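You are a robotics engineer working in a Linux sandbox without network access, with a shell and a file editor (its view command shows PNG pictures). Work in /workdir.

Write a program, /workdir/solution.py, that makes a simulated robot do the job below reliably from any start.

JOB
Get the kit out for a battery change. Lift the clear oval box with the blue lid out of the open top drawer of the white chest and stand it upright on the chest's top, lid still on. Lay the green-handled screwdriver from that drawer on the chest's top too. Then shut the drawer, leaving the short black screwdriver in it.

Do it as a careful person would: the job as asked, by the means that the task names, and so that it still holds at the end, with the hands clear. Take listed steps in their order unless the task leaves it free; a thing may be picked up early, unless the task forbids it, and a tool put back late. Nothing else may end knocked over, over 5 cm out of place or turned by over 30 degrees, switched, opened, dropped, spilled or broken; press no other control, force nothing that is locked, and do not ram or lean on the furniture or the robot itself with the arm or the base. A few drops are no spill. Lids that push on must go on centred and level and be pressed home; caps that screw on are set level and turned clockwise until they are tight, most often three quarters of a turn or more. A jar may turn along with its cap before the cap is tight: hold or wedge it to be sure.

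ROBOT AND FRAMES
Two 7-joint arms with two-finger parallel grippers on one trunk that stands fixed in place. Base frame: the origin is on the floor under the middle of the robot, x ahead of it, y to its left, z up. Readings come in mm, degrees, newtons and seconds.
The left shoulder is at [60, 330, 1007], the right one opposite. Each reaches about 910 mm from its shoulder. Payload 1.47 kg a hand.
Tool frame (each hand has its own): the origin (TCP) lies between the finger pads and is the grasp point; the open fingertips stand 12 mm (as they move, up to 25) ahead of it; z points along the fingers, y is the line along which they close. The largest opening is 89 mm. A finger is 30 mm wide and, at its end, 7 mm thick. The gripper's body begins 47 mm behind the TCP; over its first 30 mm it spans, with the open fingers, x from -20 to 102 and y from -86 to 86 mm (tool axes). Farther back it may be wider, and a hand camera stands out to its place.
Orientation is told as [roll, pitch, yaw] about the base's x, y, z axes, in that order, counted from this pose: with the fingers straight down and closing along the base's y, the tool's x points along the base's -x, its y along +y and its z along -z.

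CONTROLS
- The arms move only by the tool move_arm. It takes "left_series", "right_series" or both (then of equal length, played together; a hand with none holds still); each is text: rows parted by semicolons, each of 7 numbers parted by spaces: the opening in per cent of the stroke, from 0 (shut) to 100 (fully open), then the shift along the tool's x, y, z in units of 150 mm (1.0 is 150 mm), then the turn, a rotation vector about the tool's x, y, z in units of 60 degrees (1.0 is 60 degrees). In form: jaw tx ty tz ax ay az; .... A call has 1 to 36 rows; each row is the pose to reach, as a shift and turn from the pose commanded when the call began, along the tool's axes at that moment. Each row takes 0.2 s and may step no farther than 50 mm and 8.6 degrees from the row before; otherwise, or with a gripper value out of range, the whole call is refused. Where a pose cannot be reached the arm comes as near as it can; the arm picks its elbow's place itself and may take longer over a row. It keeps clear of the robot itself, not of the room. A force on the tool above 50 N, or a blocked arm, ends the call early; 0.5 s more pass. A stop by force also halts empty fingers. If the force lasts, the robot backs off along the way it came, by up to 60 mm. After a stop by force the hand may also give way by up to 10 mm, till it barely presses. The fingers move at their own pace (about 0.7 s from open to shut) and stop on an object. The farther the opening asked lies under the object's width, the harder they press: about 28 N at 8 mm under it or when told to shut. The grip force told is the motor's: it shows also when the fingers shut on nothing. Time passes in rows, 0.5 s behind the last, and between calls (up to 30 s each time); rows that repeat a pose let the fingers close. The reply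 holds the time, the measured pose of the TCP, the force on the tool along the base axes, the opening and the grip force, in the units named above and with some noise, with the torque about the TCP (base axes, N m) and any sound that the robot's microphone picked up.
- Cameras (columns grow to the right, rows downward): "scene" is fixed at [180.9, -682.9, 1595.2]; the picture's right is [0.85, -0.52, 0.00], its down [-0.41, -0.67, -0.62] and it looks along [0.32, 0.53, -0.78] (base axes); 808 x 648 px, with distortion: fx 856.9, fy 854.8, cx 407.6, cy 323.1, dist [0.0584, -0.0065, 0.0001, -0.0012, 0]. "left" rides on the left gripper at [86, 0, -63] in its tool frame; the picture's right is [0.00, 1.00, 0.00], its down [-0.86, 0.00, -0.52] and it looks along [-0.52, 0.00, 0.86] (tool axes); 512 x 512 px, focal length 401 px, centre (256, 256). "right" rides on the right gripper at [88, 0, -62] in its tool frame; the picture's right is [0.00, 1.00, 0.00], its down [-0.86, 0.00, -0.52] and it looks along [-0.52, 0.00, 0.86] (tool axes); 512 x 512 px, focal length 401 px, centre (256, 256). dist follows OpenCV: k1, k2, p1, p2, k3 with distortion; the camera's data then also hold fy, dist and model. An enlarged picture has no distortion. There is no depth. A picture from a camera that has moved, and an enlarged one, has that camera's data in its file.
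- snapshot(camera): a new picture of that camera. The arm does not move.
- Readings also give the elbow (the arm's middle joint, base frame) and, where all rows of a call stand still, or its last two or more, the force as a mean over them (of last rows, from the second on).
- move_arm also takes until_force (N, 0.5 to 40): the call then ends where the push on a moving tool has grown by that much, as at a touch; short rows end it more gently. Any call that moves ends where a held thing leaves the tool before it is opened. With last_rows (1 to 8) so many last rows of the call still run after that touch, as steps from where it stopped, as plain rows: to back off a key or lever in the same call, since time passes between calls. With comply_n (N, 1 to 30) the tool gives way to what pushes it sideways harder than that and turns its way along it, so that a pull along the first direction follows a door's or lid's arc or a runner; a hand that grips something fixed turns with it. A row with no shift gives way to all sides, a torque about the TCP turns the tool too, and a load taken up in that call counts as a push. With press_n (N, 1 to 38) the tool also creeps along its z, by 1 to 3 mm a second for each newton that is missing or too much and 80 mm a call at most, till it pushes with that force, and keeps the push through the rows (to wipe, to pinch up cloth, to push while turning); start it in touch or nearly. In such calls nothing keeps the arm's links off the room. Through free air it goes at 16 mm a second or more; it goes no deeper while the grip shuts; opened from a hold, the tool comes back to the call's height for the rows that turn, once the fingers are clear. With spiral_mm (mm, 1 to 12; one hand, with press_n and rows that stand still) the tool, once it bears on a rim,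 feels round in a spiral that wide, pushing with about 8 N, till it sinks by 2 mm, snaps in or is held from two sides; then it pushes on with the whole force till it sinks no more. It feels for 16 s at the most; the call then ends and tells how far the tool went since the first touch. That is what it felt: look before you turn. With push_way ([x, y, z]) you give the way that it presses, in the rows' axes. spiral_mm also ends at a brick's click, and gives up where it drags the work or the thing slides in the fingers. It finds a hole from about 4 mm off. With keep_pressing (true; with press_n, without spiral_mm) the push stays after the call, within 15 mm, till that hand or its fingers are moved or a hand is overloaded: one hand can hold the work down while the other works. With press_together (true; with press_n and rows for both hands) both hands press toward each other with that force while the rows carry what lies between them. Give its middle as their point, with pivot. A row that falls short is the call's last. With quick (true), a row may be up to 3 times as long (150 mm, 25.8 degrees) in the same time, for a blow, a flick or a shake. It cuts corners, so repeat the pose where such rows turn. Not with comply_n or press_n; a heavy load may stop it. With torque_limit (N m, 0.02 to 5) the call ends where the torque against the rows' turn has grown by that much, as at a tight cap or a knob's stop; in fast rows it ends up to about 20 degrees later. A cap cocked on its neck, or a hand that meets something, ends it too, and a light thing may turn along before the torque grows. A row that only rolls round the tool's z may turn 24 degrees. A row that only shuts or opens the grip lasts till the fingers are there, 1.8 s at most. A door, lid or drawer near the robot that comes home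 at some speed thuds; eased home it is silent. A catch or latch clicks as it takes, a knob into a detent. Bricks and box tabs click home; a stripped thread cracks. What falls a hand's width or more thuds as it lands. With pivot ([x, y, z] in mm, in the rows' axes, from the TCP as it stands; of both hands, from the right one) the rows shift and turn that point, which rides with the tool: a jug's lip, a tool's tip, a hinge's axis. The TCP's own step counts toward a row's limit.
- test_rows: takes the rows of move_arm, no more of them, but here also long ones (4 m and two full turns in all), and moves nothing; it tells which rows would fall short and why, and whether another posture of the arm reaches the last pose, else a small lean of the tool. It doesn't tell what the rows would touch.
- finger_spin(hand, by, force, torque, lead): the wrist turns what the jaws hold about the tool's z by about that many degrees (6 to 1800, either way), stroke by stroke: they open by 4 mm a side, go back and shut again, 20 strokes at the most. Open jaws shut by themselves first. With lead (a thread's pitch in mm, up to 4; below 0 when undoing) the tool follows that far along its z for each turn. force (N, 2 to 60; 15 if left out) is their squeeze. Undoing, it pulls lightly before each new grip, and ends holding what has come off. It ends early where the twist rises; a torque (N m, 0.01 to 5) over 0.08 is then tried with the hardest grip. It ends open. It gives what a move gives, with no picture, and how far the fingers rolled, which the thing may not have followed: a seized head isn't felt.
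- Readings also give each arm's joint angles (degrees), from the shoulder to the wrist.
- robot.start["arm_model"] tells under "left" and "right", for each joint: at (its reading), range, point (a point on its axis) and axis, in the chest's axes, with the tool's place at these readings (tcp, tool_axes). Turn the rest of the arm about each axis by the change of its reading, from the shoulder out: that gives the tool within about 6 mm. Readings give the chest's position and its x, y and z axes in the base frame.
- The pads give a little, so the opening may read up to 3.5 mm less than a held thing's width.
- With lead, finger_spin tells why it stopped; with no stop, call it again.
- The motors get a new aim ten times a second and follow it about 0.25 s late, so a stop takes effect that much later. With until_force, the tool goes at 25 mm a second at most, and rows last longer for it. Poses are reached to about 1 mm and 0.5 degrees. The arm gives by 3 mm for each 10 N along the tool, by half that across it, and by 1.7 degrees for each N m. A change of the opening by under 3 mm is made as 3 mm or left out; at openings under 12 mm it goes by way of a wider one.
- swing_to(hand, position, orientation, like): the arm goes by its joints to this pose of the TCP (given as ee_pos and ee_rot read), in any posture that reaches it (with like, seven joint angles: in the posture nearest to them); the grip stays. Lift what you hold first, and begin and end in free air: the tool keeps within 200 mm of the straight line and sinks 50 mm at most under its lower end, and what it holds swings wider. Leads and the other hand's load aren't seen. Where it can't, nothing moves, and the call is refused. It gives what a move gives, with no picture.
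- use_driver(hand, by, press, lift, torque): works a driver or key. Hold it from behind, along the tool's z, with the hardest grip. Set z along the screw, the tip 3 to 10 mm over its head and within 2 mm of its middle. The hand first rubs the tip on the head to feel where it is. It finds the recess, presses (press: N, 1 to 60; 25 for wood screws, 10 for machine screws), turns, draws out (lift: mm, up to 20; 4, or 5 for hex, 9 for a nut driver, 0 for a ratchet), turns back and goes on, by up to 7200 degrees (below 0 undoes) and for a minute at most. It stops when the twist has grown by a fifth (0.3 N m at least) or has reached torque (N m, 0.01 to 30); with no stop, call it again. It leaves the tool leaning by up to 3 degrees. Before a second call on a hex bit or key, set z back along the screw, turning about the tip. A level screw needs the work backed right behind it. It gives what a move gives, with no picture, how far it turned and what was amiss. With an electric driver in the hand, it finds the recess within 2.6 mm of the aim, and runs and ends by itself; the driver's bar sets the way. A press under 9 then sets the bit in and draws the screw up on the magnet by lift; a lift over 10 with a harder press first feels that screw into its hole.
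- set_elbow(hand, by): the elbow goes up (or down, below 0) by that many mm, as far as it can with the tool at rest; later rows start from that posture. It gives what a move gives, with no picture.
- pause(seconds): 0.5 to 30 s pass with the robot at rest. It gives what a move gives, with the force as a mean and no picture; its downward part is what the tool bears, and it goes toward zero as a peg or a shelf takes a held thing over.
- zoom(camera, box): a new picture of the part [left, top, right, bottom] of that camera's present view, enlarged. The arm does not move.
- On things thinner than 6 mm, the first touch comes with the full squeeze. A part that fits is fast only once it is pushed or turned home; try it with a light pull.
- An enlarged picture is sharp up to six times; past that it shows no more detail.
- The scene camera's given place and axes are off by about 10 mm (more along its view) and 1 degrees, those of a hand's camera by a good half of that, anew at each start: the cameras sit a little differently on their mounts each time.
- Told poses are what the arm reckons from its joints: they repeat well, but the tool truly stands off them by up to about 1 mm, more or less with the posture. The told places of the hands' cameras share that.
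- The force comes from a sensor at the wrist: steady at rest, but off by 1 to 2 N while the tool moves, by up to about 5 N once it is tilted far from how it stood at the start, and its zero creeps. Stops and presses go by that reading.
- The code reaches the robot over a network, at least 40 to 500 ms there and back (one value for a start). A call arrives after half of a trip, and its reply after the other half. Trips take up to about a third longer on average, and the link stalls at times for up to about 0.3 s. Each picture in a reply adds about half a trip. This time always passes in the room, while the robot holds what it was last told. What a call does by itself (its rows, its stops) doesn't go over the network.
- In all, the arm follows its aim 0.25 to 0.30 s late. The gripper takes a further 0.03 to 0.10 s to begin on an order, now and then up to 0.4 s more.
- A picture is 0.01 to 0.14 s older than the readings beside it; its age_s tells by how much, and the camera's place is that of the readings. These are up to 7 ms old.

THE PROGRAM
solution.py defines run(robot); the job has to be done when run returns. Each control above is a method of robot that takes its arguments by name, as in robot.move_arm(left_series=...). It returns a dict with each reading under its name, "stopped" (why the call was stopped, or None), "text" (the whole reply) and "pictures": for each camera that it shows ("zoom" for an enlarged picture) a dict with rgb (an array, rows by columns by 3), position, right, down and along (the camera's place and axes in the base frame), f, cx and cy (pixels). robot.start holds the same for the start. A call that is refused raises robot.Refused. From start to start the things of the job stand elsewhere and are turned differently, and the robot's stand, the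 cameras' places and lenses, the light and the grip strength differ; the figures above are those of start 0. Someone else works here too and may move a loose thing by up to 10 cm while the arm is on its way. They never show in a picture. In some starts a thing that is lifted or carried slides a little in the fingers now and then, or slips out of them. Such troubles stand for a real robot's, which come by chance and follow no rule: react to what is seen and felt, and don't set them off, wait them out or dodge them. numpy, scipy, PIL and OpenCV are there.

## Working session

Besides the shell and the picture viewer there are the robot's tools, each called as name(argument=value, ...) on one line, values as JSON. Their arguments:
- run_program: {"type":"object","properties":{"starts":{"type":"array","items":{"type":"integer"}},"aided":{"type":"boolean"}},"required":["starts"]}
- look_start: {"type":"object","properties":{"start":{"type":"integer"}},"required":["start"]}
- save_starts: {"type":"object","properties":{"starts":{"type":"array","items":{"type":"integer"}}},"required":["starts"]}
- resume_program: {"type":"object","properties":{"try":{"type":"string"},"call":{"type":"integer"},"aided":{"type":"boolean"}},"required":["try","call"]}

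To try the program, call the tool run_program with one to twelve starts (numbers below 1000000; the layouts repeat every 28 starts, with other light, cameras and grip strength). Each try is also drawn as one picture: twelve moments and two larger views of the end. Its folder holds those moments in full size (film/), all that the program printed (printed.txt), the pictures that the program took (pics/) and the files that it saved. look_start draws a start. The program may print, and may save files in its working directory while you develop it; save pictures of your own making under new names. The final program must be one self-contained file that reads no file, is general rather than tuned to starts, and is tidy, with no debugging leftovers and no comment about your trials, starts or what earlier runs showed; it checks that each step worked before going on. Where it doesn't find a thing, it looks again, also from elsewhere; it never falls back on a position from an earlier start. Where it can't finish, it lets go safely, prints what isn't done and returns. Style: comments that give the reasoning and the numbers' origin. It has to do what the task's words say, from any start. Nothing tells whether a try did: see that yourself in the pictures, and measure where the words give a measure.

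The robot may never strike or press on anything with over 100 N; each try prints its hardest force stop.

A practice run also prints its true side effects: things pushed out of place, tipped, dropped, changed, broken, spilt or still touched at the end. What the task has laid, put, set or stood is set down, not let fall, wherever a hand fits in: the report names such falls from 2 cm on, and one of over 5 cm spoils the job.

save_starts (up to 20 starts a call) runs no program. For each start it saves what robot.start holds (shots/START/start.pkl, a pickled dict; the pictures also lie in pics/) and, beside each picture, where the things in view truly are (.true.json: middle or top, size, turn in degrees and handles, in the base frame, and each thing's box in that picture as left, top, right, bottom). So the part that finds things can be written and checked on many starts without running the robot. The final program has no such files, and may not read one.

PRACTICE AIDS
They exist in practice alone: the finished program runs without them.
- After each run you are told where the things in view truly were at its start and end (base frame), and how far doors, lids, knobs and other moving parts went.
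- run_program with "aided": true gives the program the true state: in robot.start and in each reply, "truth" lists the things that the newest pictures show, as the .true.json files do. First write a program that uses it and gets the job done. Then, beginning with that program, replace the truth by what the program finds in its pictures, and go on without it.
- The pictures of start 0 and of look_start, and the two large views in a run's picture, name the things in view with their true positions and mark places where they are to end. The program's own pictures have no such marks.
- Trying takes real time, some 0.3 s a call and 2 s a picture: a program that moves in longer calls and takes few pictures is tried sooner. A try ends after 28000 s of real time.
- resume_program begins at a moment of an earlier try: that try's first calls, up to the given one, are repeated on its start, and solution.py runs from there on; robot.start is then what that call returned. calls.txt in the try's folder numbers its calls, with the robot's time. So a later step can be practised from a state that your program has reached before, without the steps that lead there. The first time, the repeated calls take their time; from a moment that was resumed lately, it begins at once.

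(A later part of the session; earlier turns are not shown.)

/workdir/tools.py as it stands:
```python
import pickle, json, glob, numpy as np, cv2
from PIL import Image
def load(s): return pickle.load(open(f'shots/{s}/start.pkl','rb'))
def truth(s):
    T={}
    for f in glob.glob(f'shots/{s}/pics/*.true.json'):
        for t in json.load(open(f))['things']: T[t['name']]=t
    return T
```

View /workdir/pics/ov0.png

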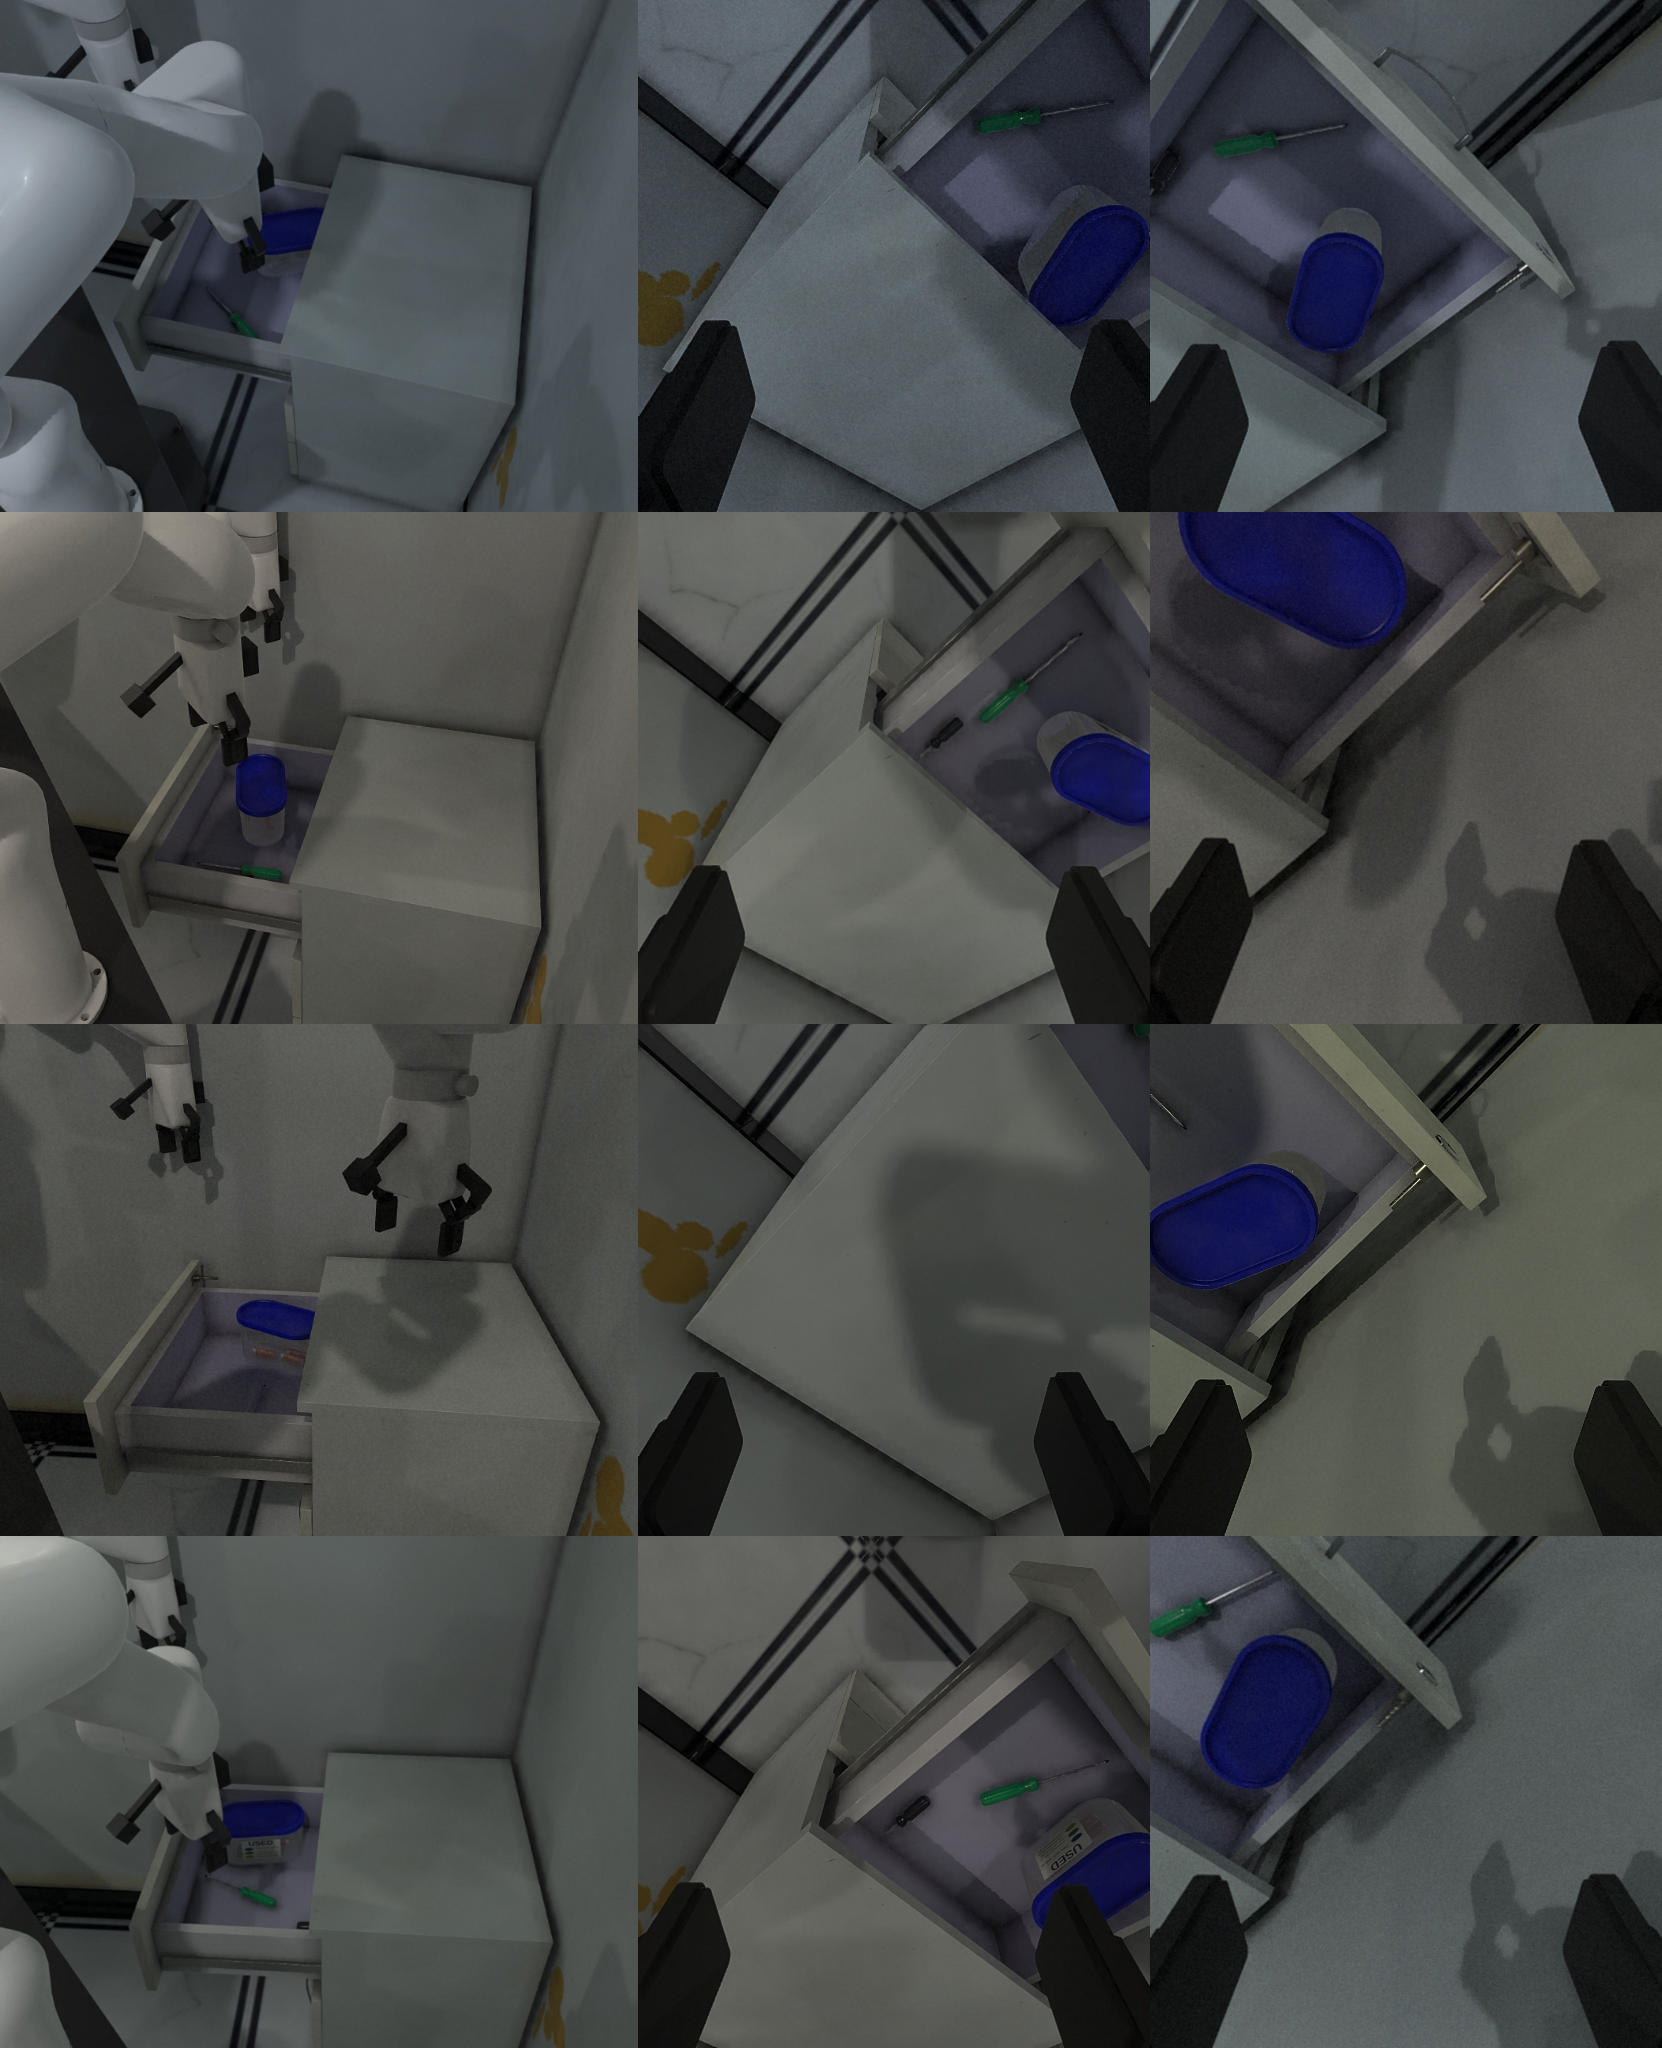

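View /workdir/pics/ov1.png

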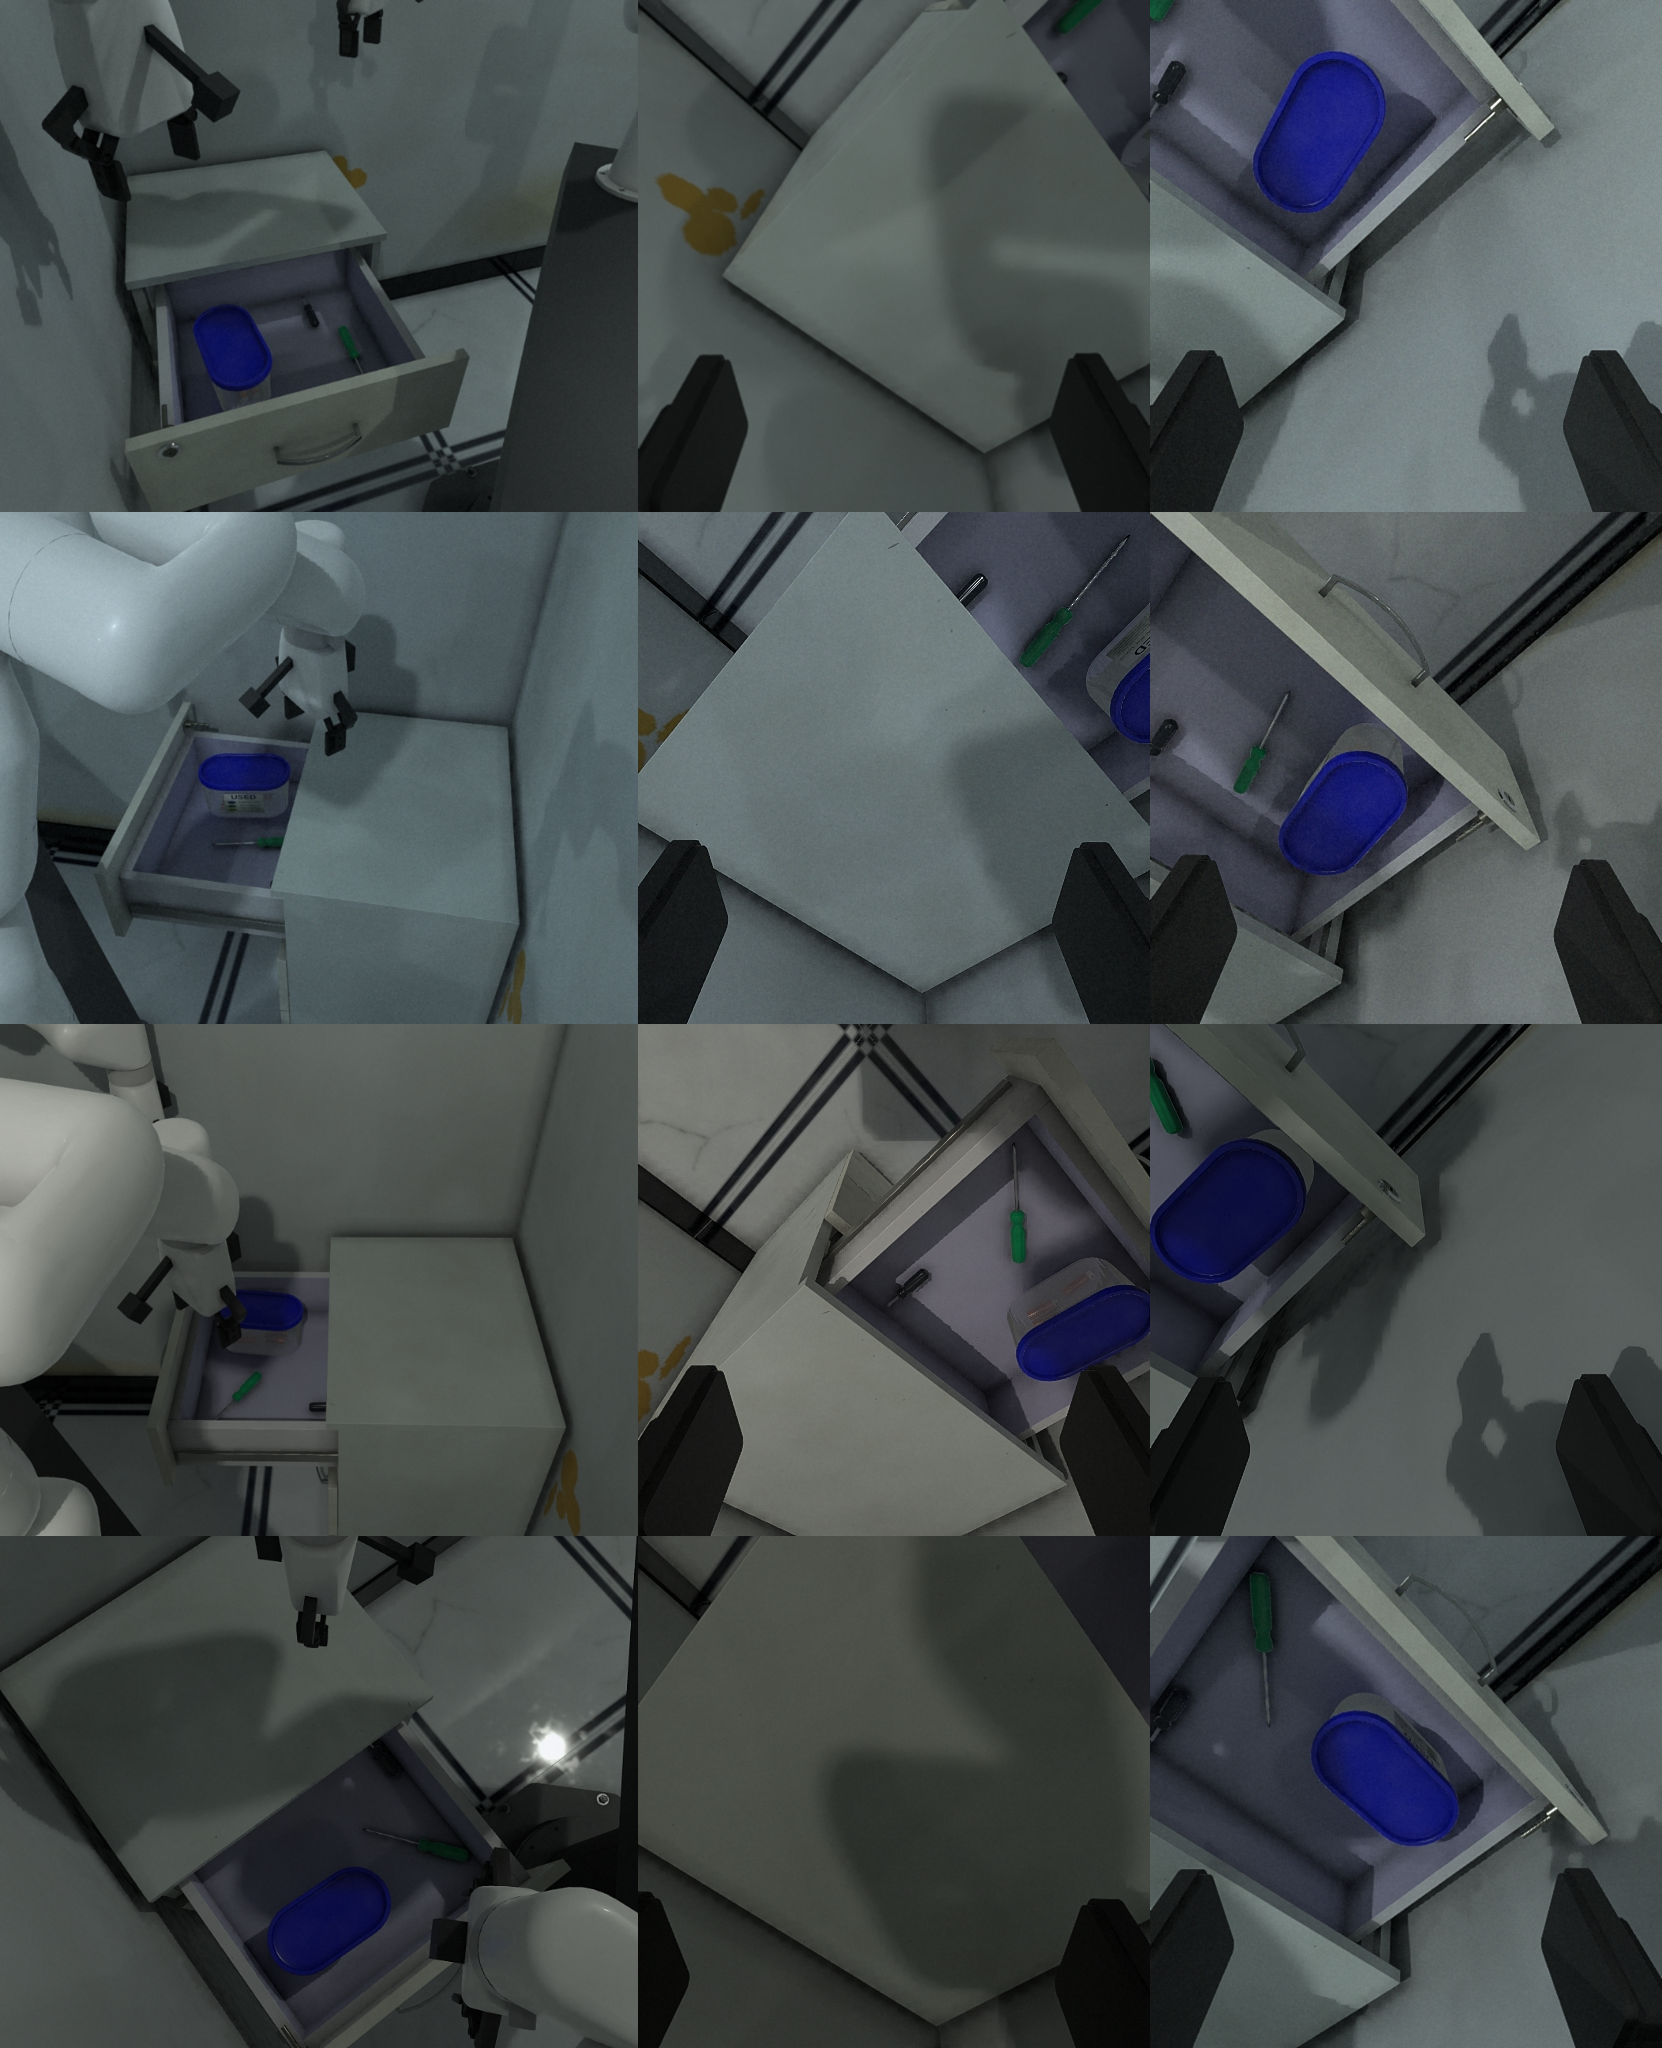

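View /workdir/pics/ov2.png

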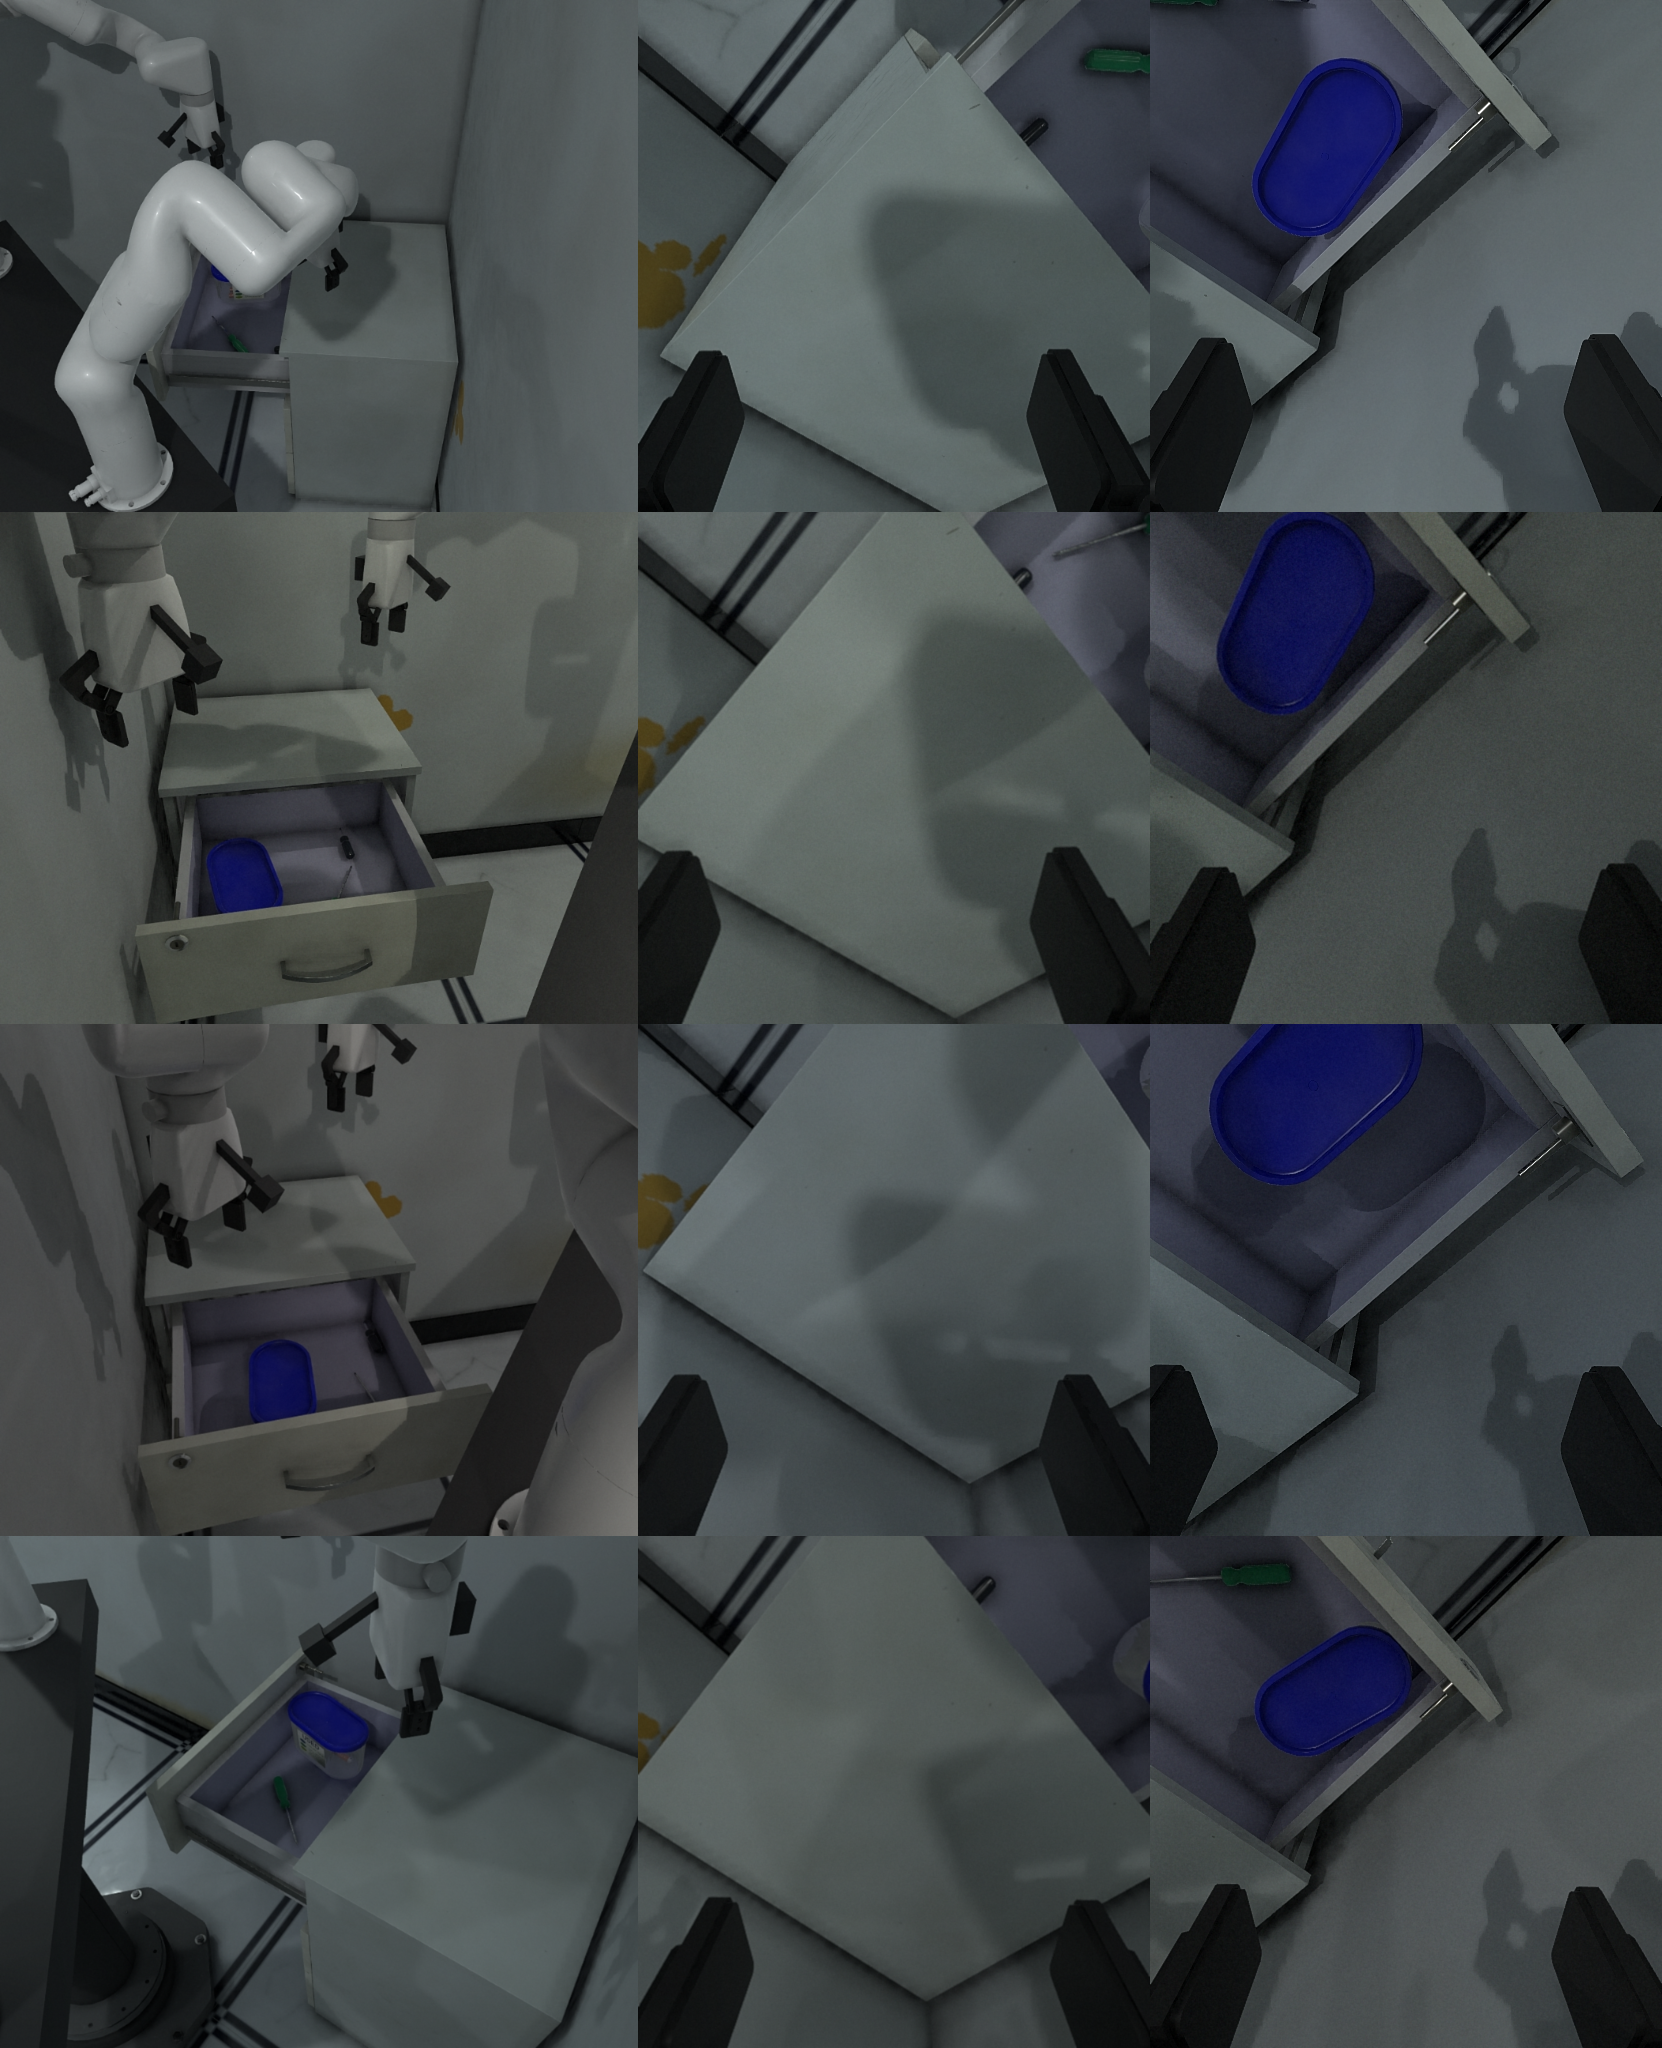

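```bash
cd /workdir; mkdir -p dev; cat > dev/lib0.py <<'E'
import numpy as np, cv2, pickle, json, math
from scipy.spatial.transform import Rotation as Rot
R0=np.diag([-1.,1.,-1.])
def rpy2R(rpy): return Rot.from_euler('xyz',rpy,degrees=True).as_matrix()@R0
def R2rpy(R): return Rot.from_matrix(R@R0.T).as_euler('xyz',degrees=True)
def Rz(a): return Rot.from_euler('z',a,degrees=True).as_matrix()
def Rx(a): return Rot.from_euler('x',a,degrees=True).as_matrix()
def Ry(a): return Rot.from_euler('y',a,degrees=True).as_matrix()
def A(*a): return np.array(a,float)
class Hand:
    def __init__(s,robot,name):
        s.r=robot; s.n=name; s.last=robot.start; s.sync(); s.jaw=min(100,s.width/89*100)
    def sync(s):
        s.p=np.array(s.last[s.n+'_ee_pos'],float); s.R=rpy2R(s.last[s.n+'_ee_rot'])
    @property
    def pos(s): return np.array(s.last[s.n+'_ee_pos'],float)
    @property
    def force(s): return np.array(s.last[s.n+'_wrist_force'],float)
    @property
    def torque(s): return np.array(s.last[s.n+'_wrist_torque'],float)
    @property
    def width(s): return s.last[s.n+'_gripper_width']
    def rows(s,p,R,jaw,step,astep,n=None):
        d=s.R.T@(p-s.p); rv=Rot.from_matrix(s.R.T@R).as_rotvec(degrees=True)
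        if n is None: n=max(1,int(np.ceil(max(np.linalg.norm(d)/step,np.linalg.norm(rv)/astep))))
        n=min(n,34)
        return [[jaw,*(d*k/n/150),*(rv*k/n/60)] for k in range(1,n+1)]
    def go(s,p=None,R=None,jaw=None,step=30,astep=7,hold=0,tag='',**kw):
        p=s.p if p is None else np.array(p,float); R=s.R if R is None else R
        if jaw is not None: s.jaw=jaw
        rows=s.rows(p,R,s.jaw,step,astep); rows+= [rows[-1]]*hold
        s.last=s.r.move_arm(**{s.n+'_series':fmt(rows)},**kw)
        s.p,s.R=p,R
        if s.last['stopped']: s.sync()
        s.show(tag,p)
        return s.last
    def show(s,tag,p=None):
        print(tag,s.n,'t',s.last['t'],'aim',None if p is None else np.round(p,1),'at',s.pos,s.last[s.n+'_ee_rot'],'F',s.force,'T',s.torque,'w',s.width,s.last[s.n+'_gripper_force'],'stop',s.last['stopped'],s.last.get('sound',''))
def fmt(rows): return '; '.join(' '.join('%.5f'%x for x in r) for r in rows)
def things(rep): return {t['name']:t for t in rep['truth']}
def proj(pic,P):
    d=np.asarray(P,float)-pic['position']; z=d@pic['along']
    x=d@pic['right']/z; y=d@pic['down']/z
    if 'dist' in pic:
        k1,k2,p1,p2,k3=pic['dist'][:5]; r2=x*x+y*y; g=1+k1*r2+k2*r2**2+k3*r2**3
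        x,y=x*g+2*p1*x*y+p2*(r2+2*x*x), y*g+p1*(r2+2*y*y)+2*p2*x*y
    return np.stack([pic['cx']+pic['f']*x,pic['cy']+pic.get('fy',pic['f'])*y],-1)
def zoom_at(robot,cam,pic,P,half):
    u,v=proj(pic,P); h,w=pic['rgb'].shape[:2]
    u=np.clip(u,half,w-half); v=np.clip(v,half,h-half)
    return robot.zoom(camera=cam,box=[int(u-half),int(v-half),int(u+half),int(v+half)])
CAMP=A(86,0,-63); CAMTILT=31.1
def lookpose(target,dist,yaw,off=0):
    # camera looks at target, `off` degrees from straight down
    R=Rz(yaw)@R0@Ry(CAMTILT-off)
    along=R@A(-np.sin(np.radians(CAMTILT)),0,np.cos(np.radians(CAMTILT)))
    return np.array(target)-along*dist-R@CAMP,R
E
cat > dev/e1.py <<'E'
def run(robot):
    T=things(robot.start); print(robot.start['truth'])
    L=Hand(robot,'left'); Rr=Hand(robot,'right')
    lid=A(*T['blue box lid']['centre']); C=A(*T['drawer chest top']['top'])
    U=A(-1,1,0)/2**.5; V=A(1,1,0)/2**.5
    D=C+U*320; D[2]=480
    rep=Rr.go(A(400,-330,900))
    print(rep['text']); print(rep.keys(), rep['pictures'].keys())
    p,R=lookpose(D,560,0); rep=L.go(p,R); print(rep['text'])
    rep=robot.snapshot(camera='left'); print(rep['text']); print(rep.keys())
    p,R=lookpose(D,480,45); rep=L.go(p,R)
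    rep=robot.snapshot(camera='left')
    p,R=lookpose(lid,260,10); L.go(p,R)
    rep=robot.snapshot(camera='left'); pic=rep['pictures']['left']
    z=zoom_at(robot,'left',pic,lid+A(-50,0,0),50); print(z['text'], {k:v for k,v in z['pictures']['zoom'].items() if k!='rgb'}, z['pictures']['zoom']['rgb'].shape)
    p,R=lookpose(lid,270,20,45); L.go(p,R)
    rep=robot.snapshot(camera='left'); pic=rep['pictures']['left']
    zoom_at(robot,'left',pic,lid+A(-50,0,-10),50)
    zoom_at(robot,'left',pic,lid+A(50,0,0),50)
    rep=robot.snapshot(camera='scene'); pic=rep['pictures']['scene']
    zoom_at(robot,'scene',pic,lid+A(0,0,-40),80)
    zoom_at(robot,'scene',pic,L.p+A(0,0,60),130)
E
cat dev/lib0.py dev/e1.py > solution.py
```

```text
(no output)
```

run_program(starts=[2], aided=true)

```text
start 2: the program ran to its end; ended at 11 s after 15 calls; force stops 0; side effects: none; picture: runs/002_start2/film.png
truly, at the start (base frame, mm): oval box middle [648.0, 125.0, 474.0], turned 113.0 degrees; drawer chest top top [765.0, -140.0, 603.0], turned -135.0 degrees; cross-head screwdriver middle [499.0, 10.0, 434.0], turned 39.0 degrees; top drawer middle [522.0, 104.0, 464.0], slid to 300.0 (shut 0.0, open 300.0); drawer lock middle [571.0, 323.0, 561.0], turned to -0.0 degrees (shut 0.0, open 90.0); blue box lid middle [648.0, 125.0, 521.0], turned 113.0 degrees; zinc-carbon battery middle [624.0, 153.0, 435.0], turned 121.0 degrees
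truly, at the end (base frame, mm): oval box middle [648.0, 125.0, 474.0], turned 113.0 degrees; drawer chest top top [765.0, -140.0, 603.0], turned -135.0 degrees; cross-head screwdriver middle [499.0, 10.0, 434.0], turned 39.0 degrees; top drawer middle [522.0, 104.0, 464.0], slid to 300.0 (shut 0.0, open 300.0); blue box lid middle [648.0, 125.0, 521.0], turned 113.0 degrees; zinc-carbon battery middle [624.0, 153.0, 435.0], turned 121.0 degrees; zinc-carbon battery middle [656.0, 98.0, 435.0], turned 111.0 degrees; drawer lock middle [571.0, 323.0, 561.0], turned to -0.0 degrees (shut 0.0, open 90.0); zinc-carbon battery middle [675.0, 104.0, 435.0], turned 116.0 degrees; stubby flat screwdriver middle [570.0, -81.0, 434.0], turned -43.0 degrees; locking bar middle [816.0, 113.0, 350.0], slid to -0.0 (shut 0.0, open 4.0)
truly, parts that move: top drawer slides from 0 (shut) to 300 (open) mm: 300 at the start, 300 to 300 on the way, 300 at the end; drawer lock turns from 0 (shut) to 90 (open) degrees: -0 at the start, -0 to -0 on the way, -0 at the end; locking bar slides from 0 (shut) to 4 (open) mm: -0 at the start, -0 to -0 on the way, -0 at the end
ngles: [-119.6, 37.4, 123.1, 146.9, -35.7, 61.0, -151.3]
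right_elbow: [21.0, -487.1, 1257.1]
right joints allow a turn about the tool's z of: [350.0, -40.0]
chest position: [-0.1, 0.2, 1007.3]
chest axes: [[1.0, -0.0001, 0.0001], [0.0001, 1.0, 0.0], [-0.0001, 0.0, 1.0]]
dict_keys(['stopped', 'text', 't', 'left_ee_pos', 'left_ee_rot', 'left_wrist_force', 'left_wrist_torque', 'left_gripper_width', 'left_gripper_force', 'left_joint angles', 'left_elbow', 'right_ee_pos', 'right_ee_rot', 'right_wrist_force', 'right_wrist_torque', 'right_gripper_width', 'right_gripper_force', 'right_joint angles', 'right_elbow', "right joints allow a turn about the tool's z of", 'chest position', 'chest axes', 'truth', 'pictures']) dict_keys([])
 left t 4.9 aim [579.8  86.3 941.6] at [578.2  86.8 941.7] [-0.1, 31.0, 0.2] F [ 1.2 -0.4  0.3] T [ 0.02  0.1  -0.09] w 88.8 0.1 stop None 
t: 4.9
left_ee_pos: [578.2, 86.8, 941.7]
left_ee_rot: [-0.1, 31.0, 0.2]
left_wrist_force: [1.2, -0.4, 0.3]
left_wrist_torque: [0.02, 0.1, -0.09]
left_gripper_width: 88.8
left_gripper_force: 0.1
left_joint angles: [13.4, 64.4, 30.2, 24.3, -11.8, 121.7, -149.5]
left_elbow: [329.9, 238.1, 1093.0]
right_ee_pos: [399.6, -330.3, 900.1]
right_ee_rot: [-0.1, 0.0, 0.2]
right_wrist_force: [0.1, -0.3, 0.3]
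right_wrist_torque: [0.03, 0.03, -0.01]
right_gripper_width: 88.8
right_gripper_force: 0.0
right_joint angles: [-119.3, 37.4, 122.9, 146.7, -35.7, 61.2, -151.3]
right_elbow: [22.2, -487.0, 1256.9]
left joints allow a turn about the tool's z of: [0.0, 0.0]
chest position: [0.0, 0.3, 1007.3]
chest axes: [[1.0, 0.0, 0.0], [0.0, 1.0, -0.0001], [0.0, 0.0001, 1.0]]
taken
dict_keys(['stopped', 'text', 'taken', 'truth', 'pictures'])
 left t 7.0 aim [567.8 115.3 861.6] at [568.4 115.8 861.7] [0.0, 31.1, 45.2] F [ 0.5 -1.   0.1] T [ 0.1   0.06 -0.08] w 88.8 0.1 stop None 
 left t 8.6 aim [688.5 132.1 682.6] at [624.1 122.4 777.5] [-0.1, 31.1, 28.4] F [ 0.8 -0.8  0.5] T [ 0.09  0.07 -0.09] w 88.8 0.0 stop stopped in row 5 (left hand): the arm was blocked; the commanded pose is now the measured one 
5.12 times; it has an f, cx and cy of its own {'position': array([586.5, 103.1, 876.2]), 'right': array([-0.4769,  0.8789, -0.0027]), 'down': array([0.8789, 0.4769, 0.0025]), 'along': array([ 0.0035, -0.0012, -1.    ]), 'f': 2053.2, 'cx': 174.1, 'cy': 148.5, 'age_s': 0.031} (512, 512, 3)
 left t 10.8 aim [561.3  93.4 671.4] at [561.5  93.1 672.4] [-0.2, -13.8, 20.1] F [ 0.1 -0.2  0.2] T [0.05 0.01 0.  ] w 88.8 0.0 stop None
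```

```bash
cd /workdir; ls -R runs; cat runs/002_start2/calls.txt | cut -c1-200; head -c 2500 runs/002_start2/printed.txt | tail -c 900
```

```text
runs:
002_start2

runs/002_start2:
calls.txt
film
film.png
pics
printed.txt
solution.py

runs/002_start2/film:
00_0s.png
01_0s.png
02_7s.png
03_7s.png
04_7s.png
05_7s.png
06_11s.png
07_11s.png
08_11s.png
09_11s.png
10_11s.png
11_11s.png

runs/002_start2/pics:
000_left.json
000_left.png
000_right.json
000_right.png
000_scene.json
000_scene.png
003_left.json
003_left.png
006_left.json
006_left.png
008_left.json
008_left.png
009_zoom.json
009_zoom.png
011_left.json
011_left.png
012_zoom.json
012_zoom.png
013_zoom.json
013_zoom.png
014_scene.json
014_scene.png
015_zoom.json
015_zoom.png
016_zoom.json
016_zoom.png
1 2.2 s move_arm
2 4.9 s move_arm
3 5.0 s snapshot
4 7.0 s move_arm
5 7.0 s snapshot
6 8.6 s move_arm
7 8.7 s snapshot
8 8.8 s zoom
9 10.8 s move_arm
10 10.8 s snapshot
11 10.9 s zoom
12 10.9 s zoom
13 11.0 s snapshot
14 11.1 s zoom
15 11.2 s zoom
 [0.1, 0.09, 0.0]
right_gripper_width: 88.8
right_gripper_force: 0.0
right_joint angles: [-119.6, 37.4, 123.1, 146.9, -35.7, 61.0, -151.3]
right_elbow: [21.0, -487.1, 1257.1]
right joints allow a turn about the tool's z of: [350.0, -40.0]
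chest position: [-0.1, 0.2, 1007.3]
chest axes: [[1.0, -0.0001, 0.0001], [0.0001, 1.0, 0.0], [-0.0001, 0.0, 1.0]]
dict_keys(['stopped', 'text', 't', 'left_ee_pos', 'left_ee_rot', 'left_wrist_force', 'left_wrist_torque', 'left_gripper_width', 'left_gripper_force', 'left_joint angles', 'left_elbow', 'right_ee_pos', 'right_ee_rot', 'right_wrist_force', 'right_wrist_torque', 'right_gripper_width', 'right_gripper_force', 'right_joint angles', 'right_elbow', "right joints allow a turn about the tool's z of", 'chest position', 'chest axes', 'truth', 'pictures']) dict_keys([])
 left t 4.9 aim [579.8  86.3 941.6] at [578.2  86.8 941.7] [-0.1, 31.0, 0.2] F [ 1.2 
```

View /workdir/runs/002_start2/film.png

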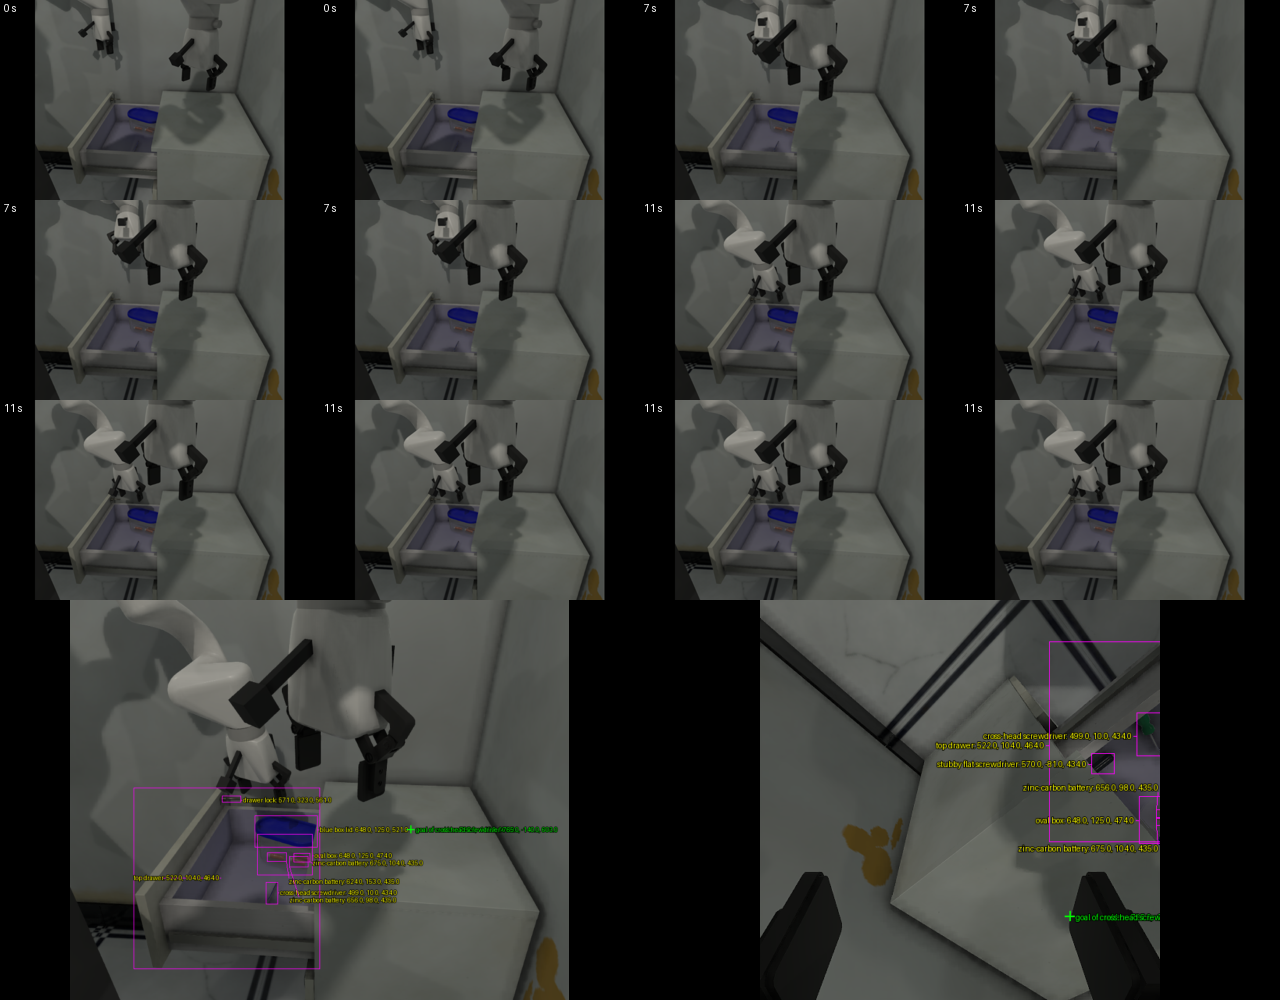

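```bash
cd /workdir; cat >> tools.py <<'E'
def sheet(files,out,cols=3,gain=1.0,size=None):
    ims=[np.array(Image.open(f).convert('RGB')) if isinstance(f,str) else f for f in files]
    if size: ims=[cv2.resize(i,(int(i.shape[1]*size/i.shape[0]),size),interpolation=cv2.INTER_AREA) for i in ims]
    h=max(i.shape[0] for i in ims); w=max(i.shape[1] for i in ims)
    rows=(len(ims)+cols-1)//cols
    o=np.zeros((rows*h,cols*w,3),np.uint8)
    for k,i in enumerate(ims):
        o[k//cols*h:k//cols*h+i.shape[0],k%cols*w:k%cols*w+i.shape[1]]=np.clip(i.astype(float)*gain,0,255)
    Image.fromarray(o).save(out)
def lp(f):
    f=f.replace('.png','')
    d=json.load(open(f+'.json'))
    d={k:(np.array(v,float) if isinstance(v,list) else v) for k,v in d.items()}
    d['rgb']=np.array(Image.open(f+'.png').convert('RGB')); return d
E
python3 -c "
from tools import *
d='runs/002_start2/pics/'
sheet([d+x+'.png' for x in ['003_left','006_left','009_zoom','011_left','012_zoom','015_zoom']],'pics/a.png',3,1.7,512)"
```

```text
(no output)
```

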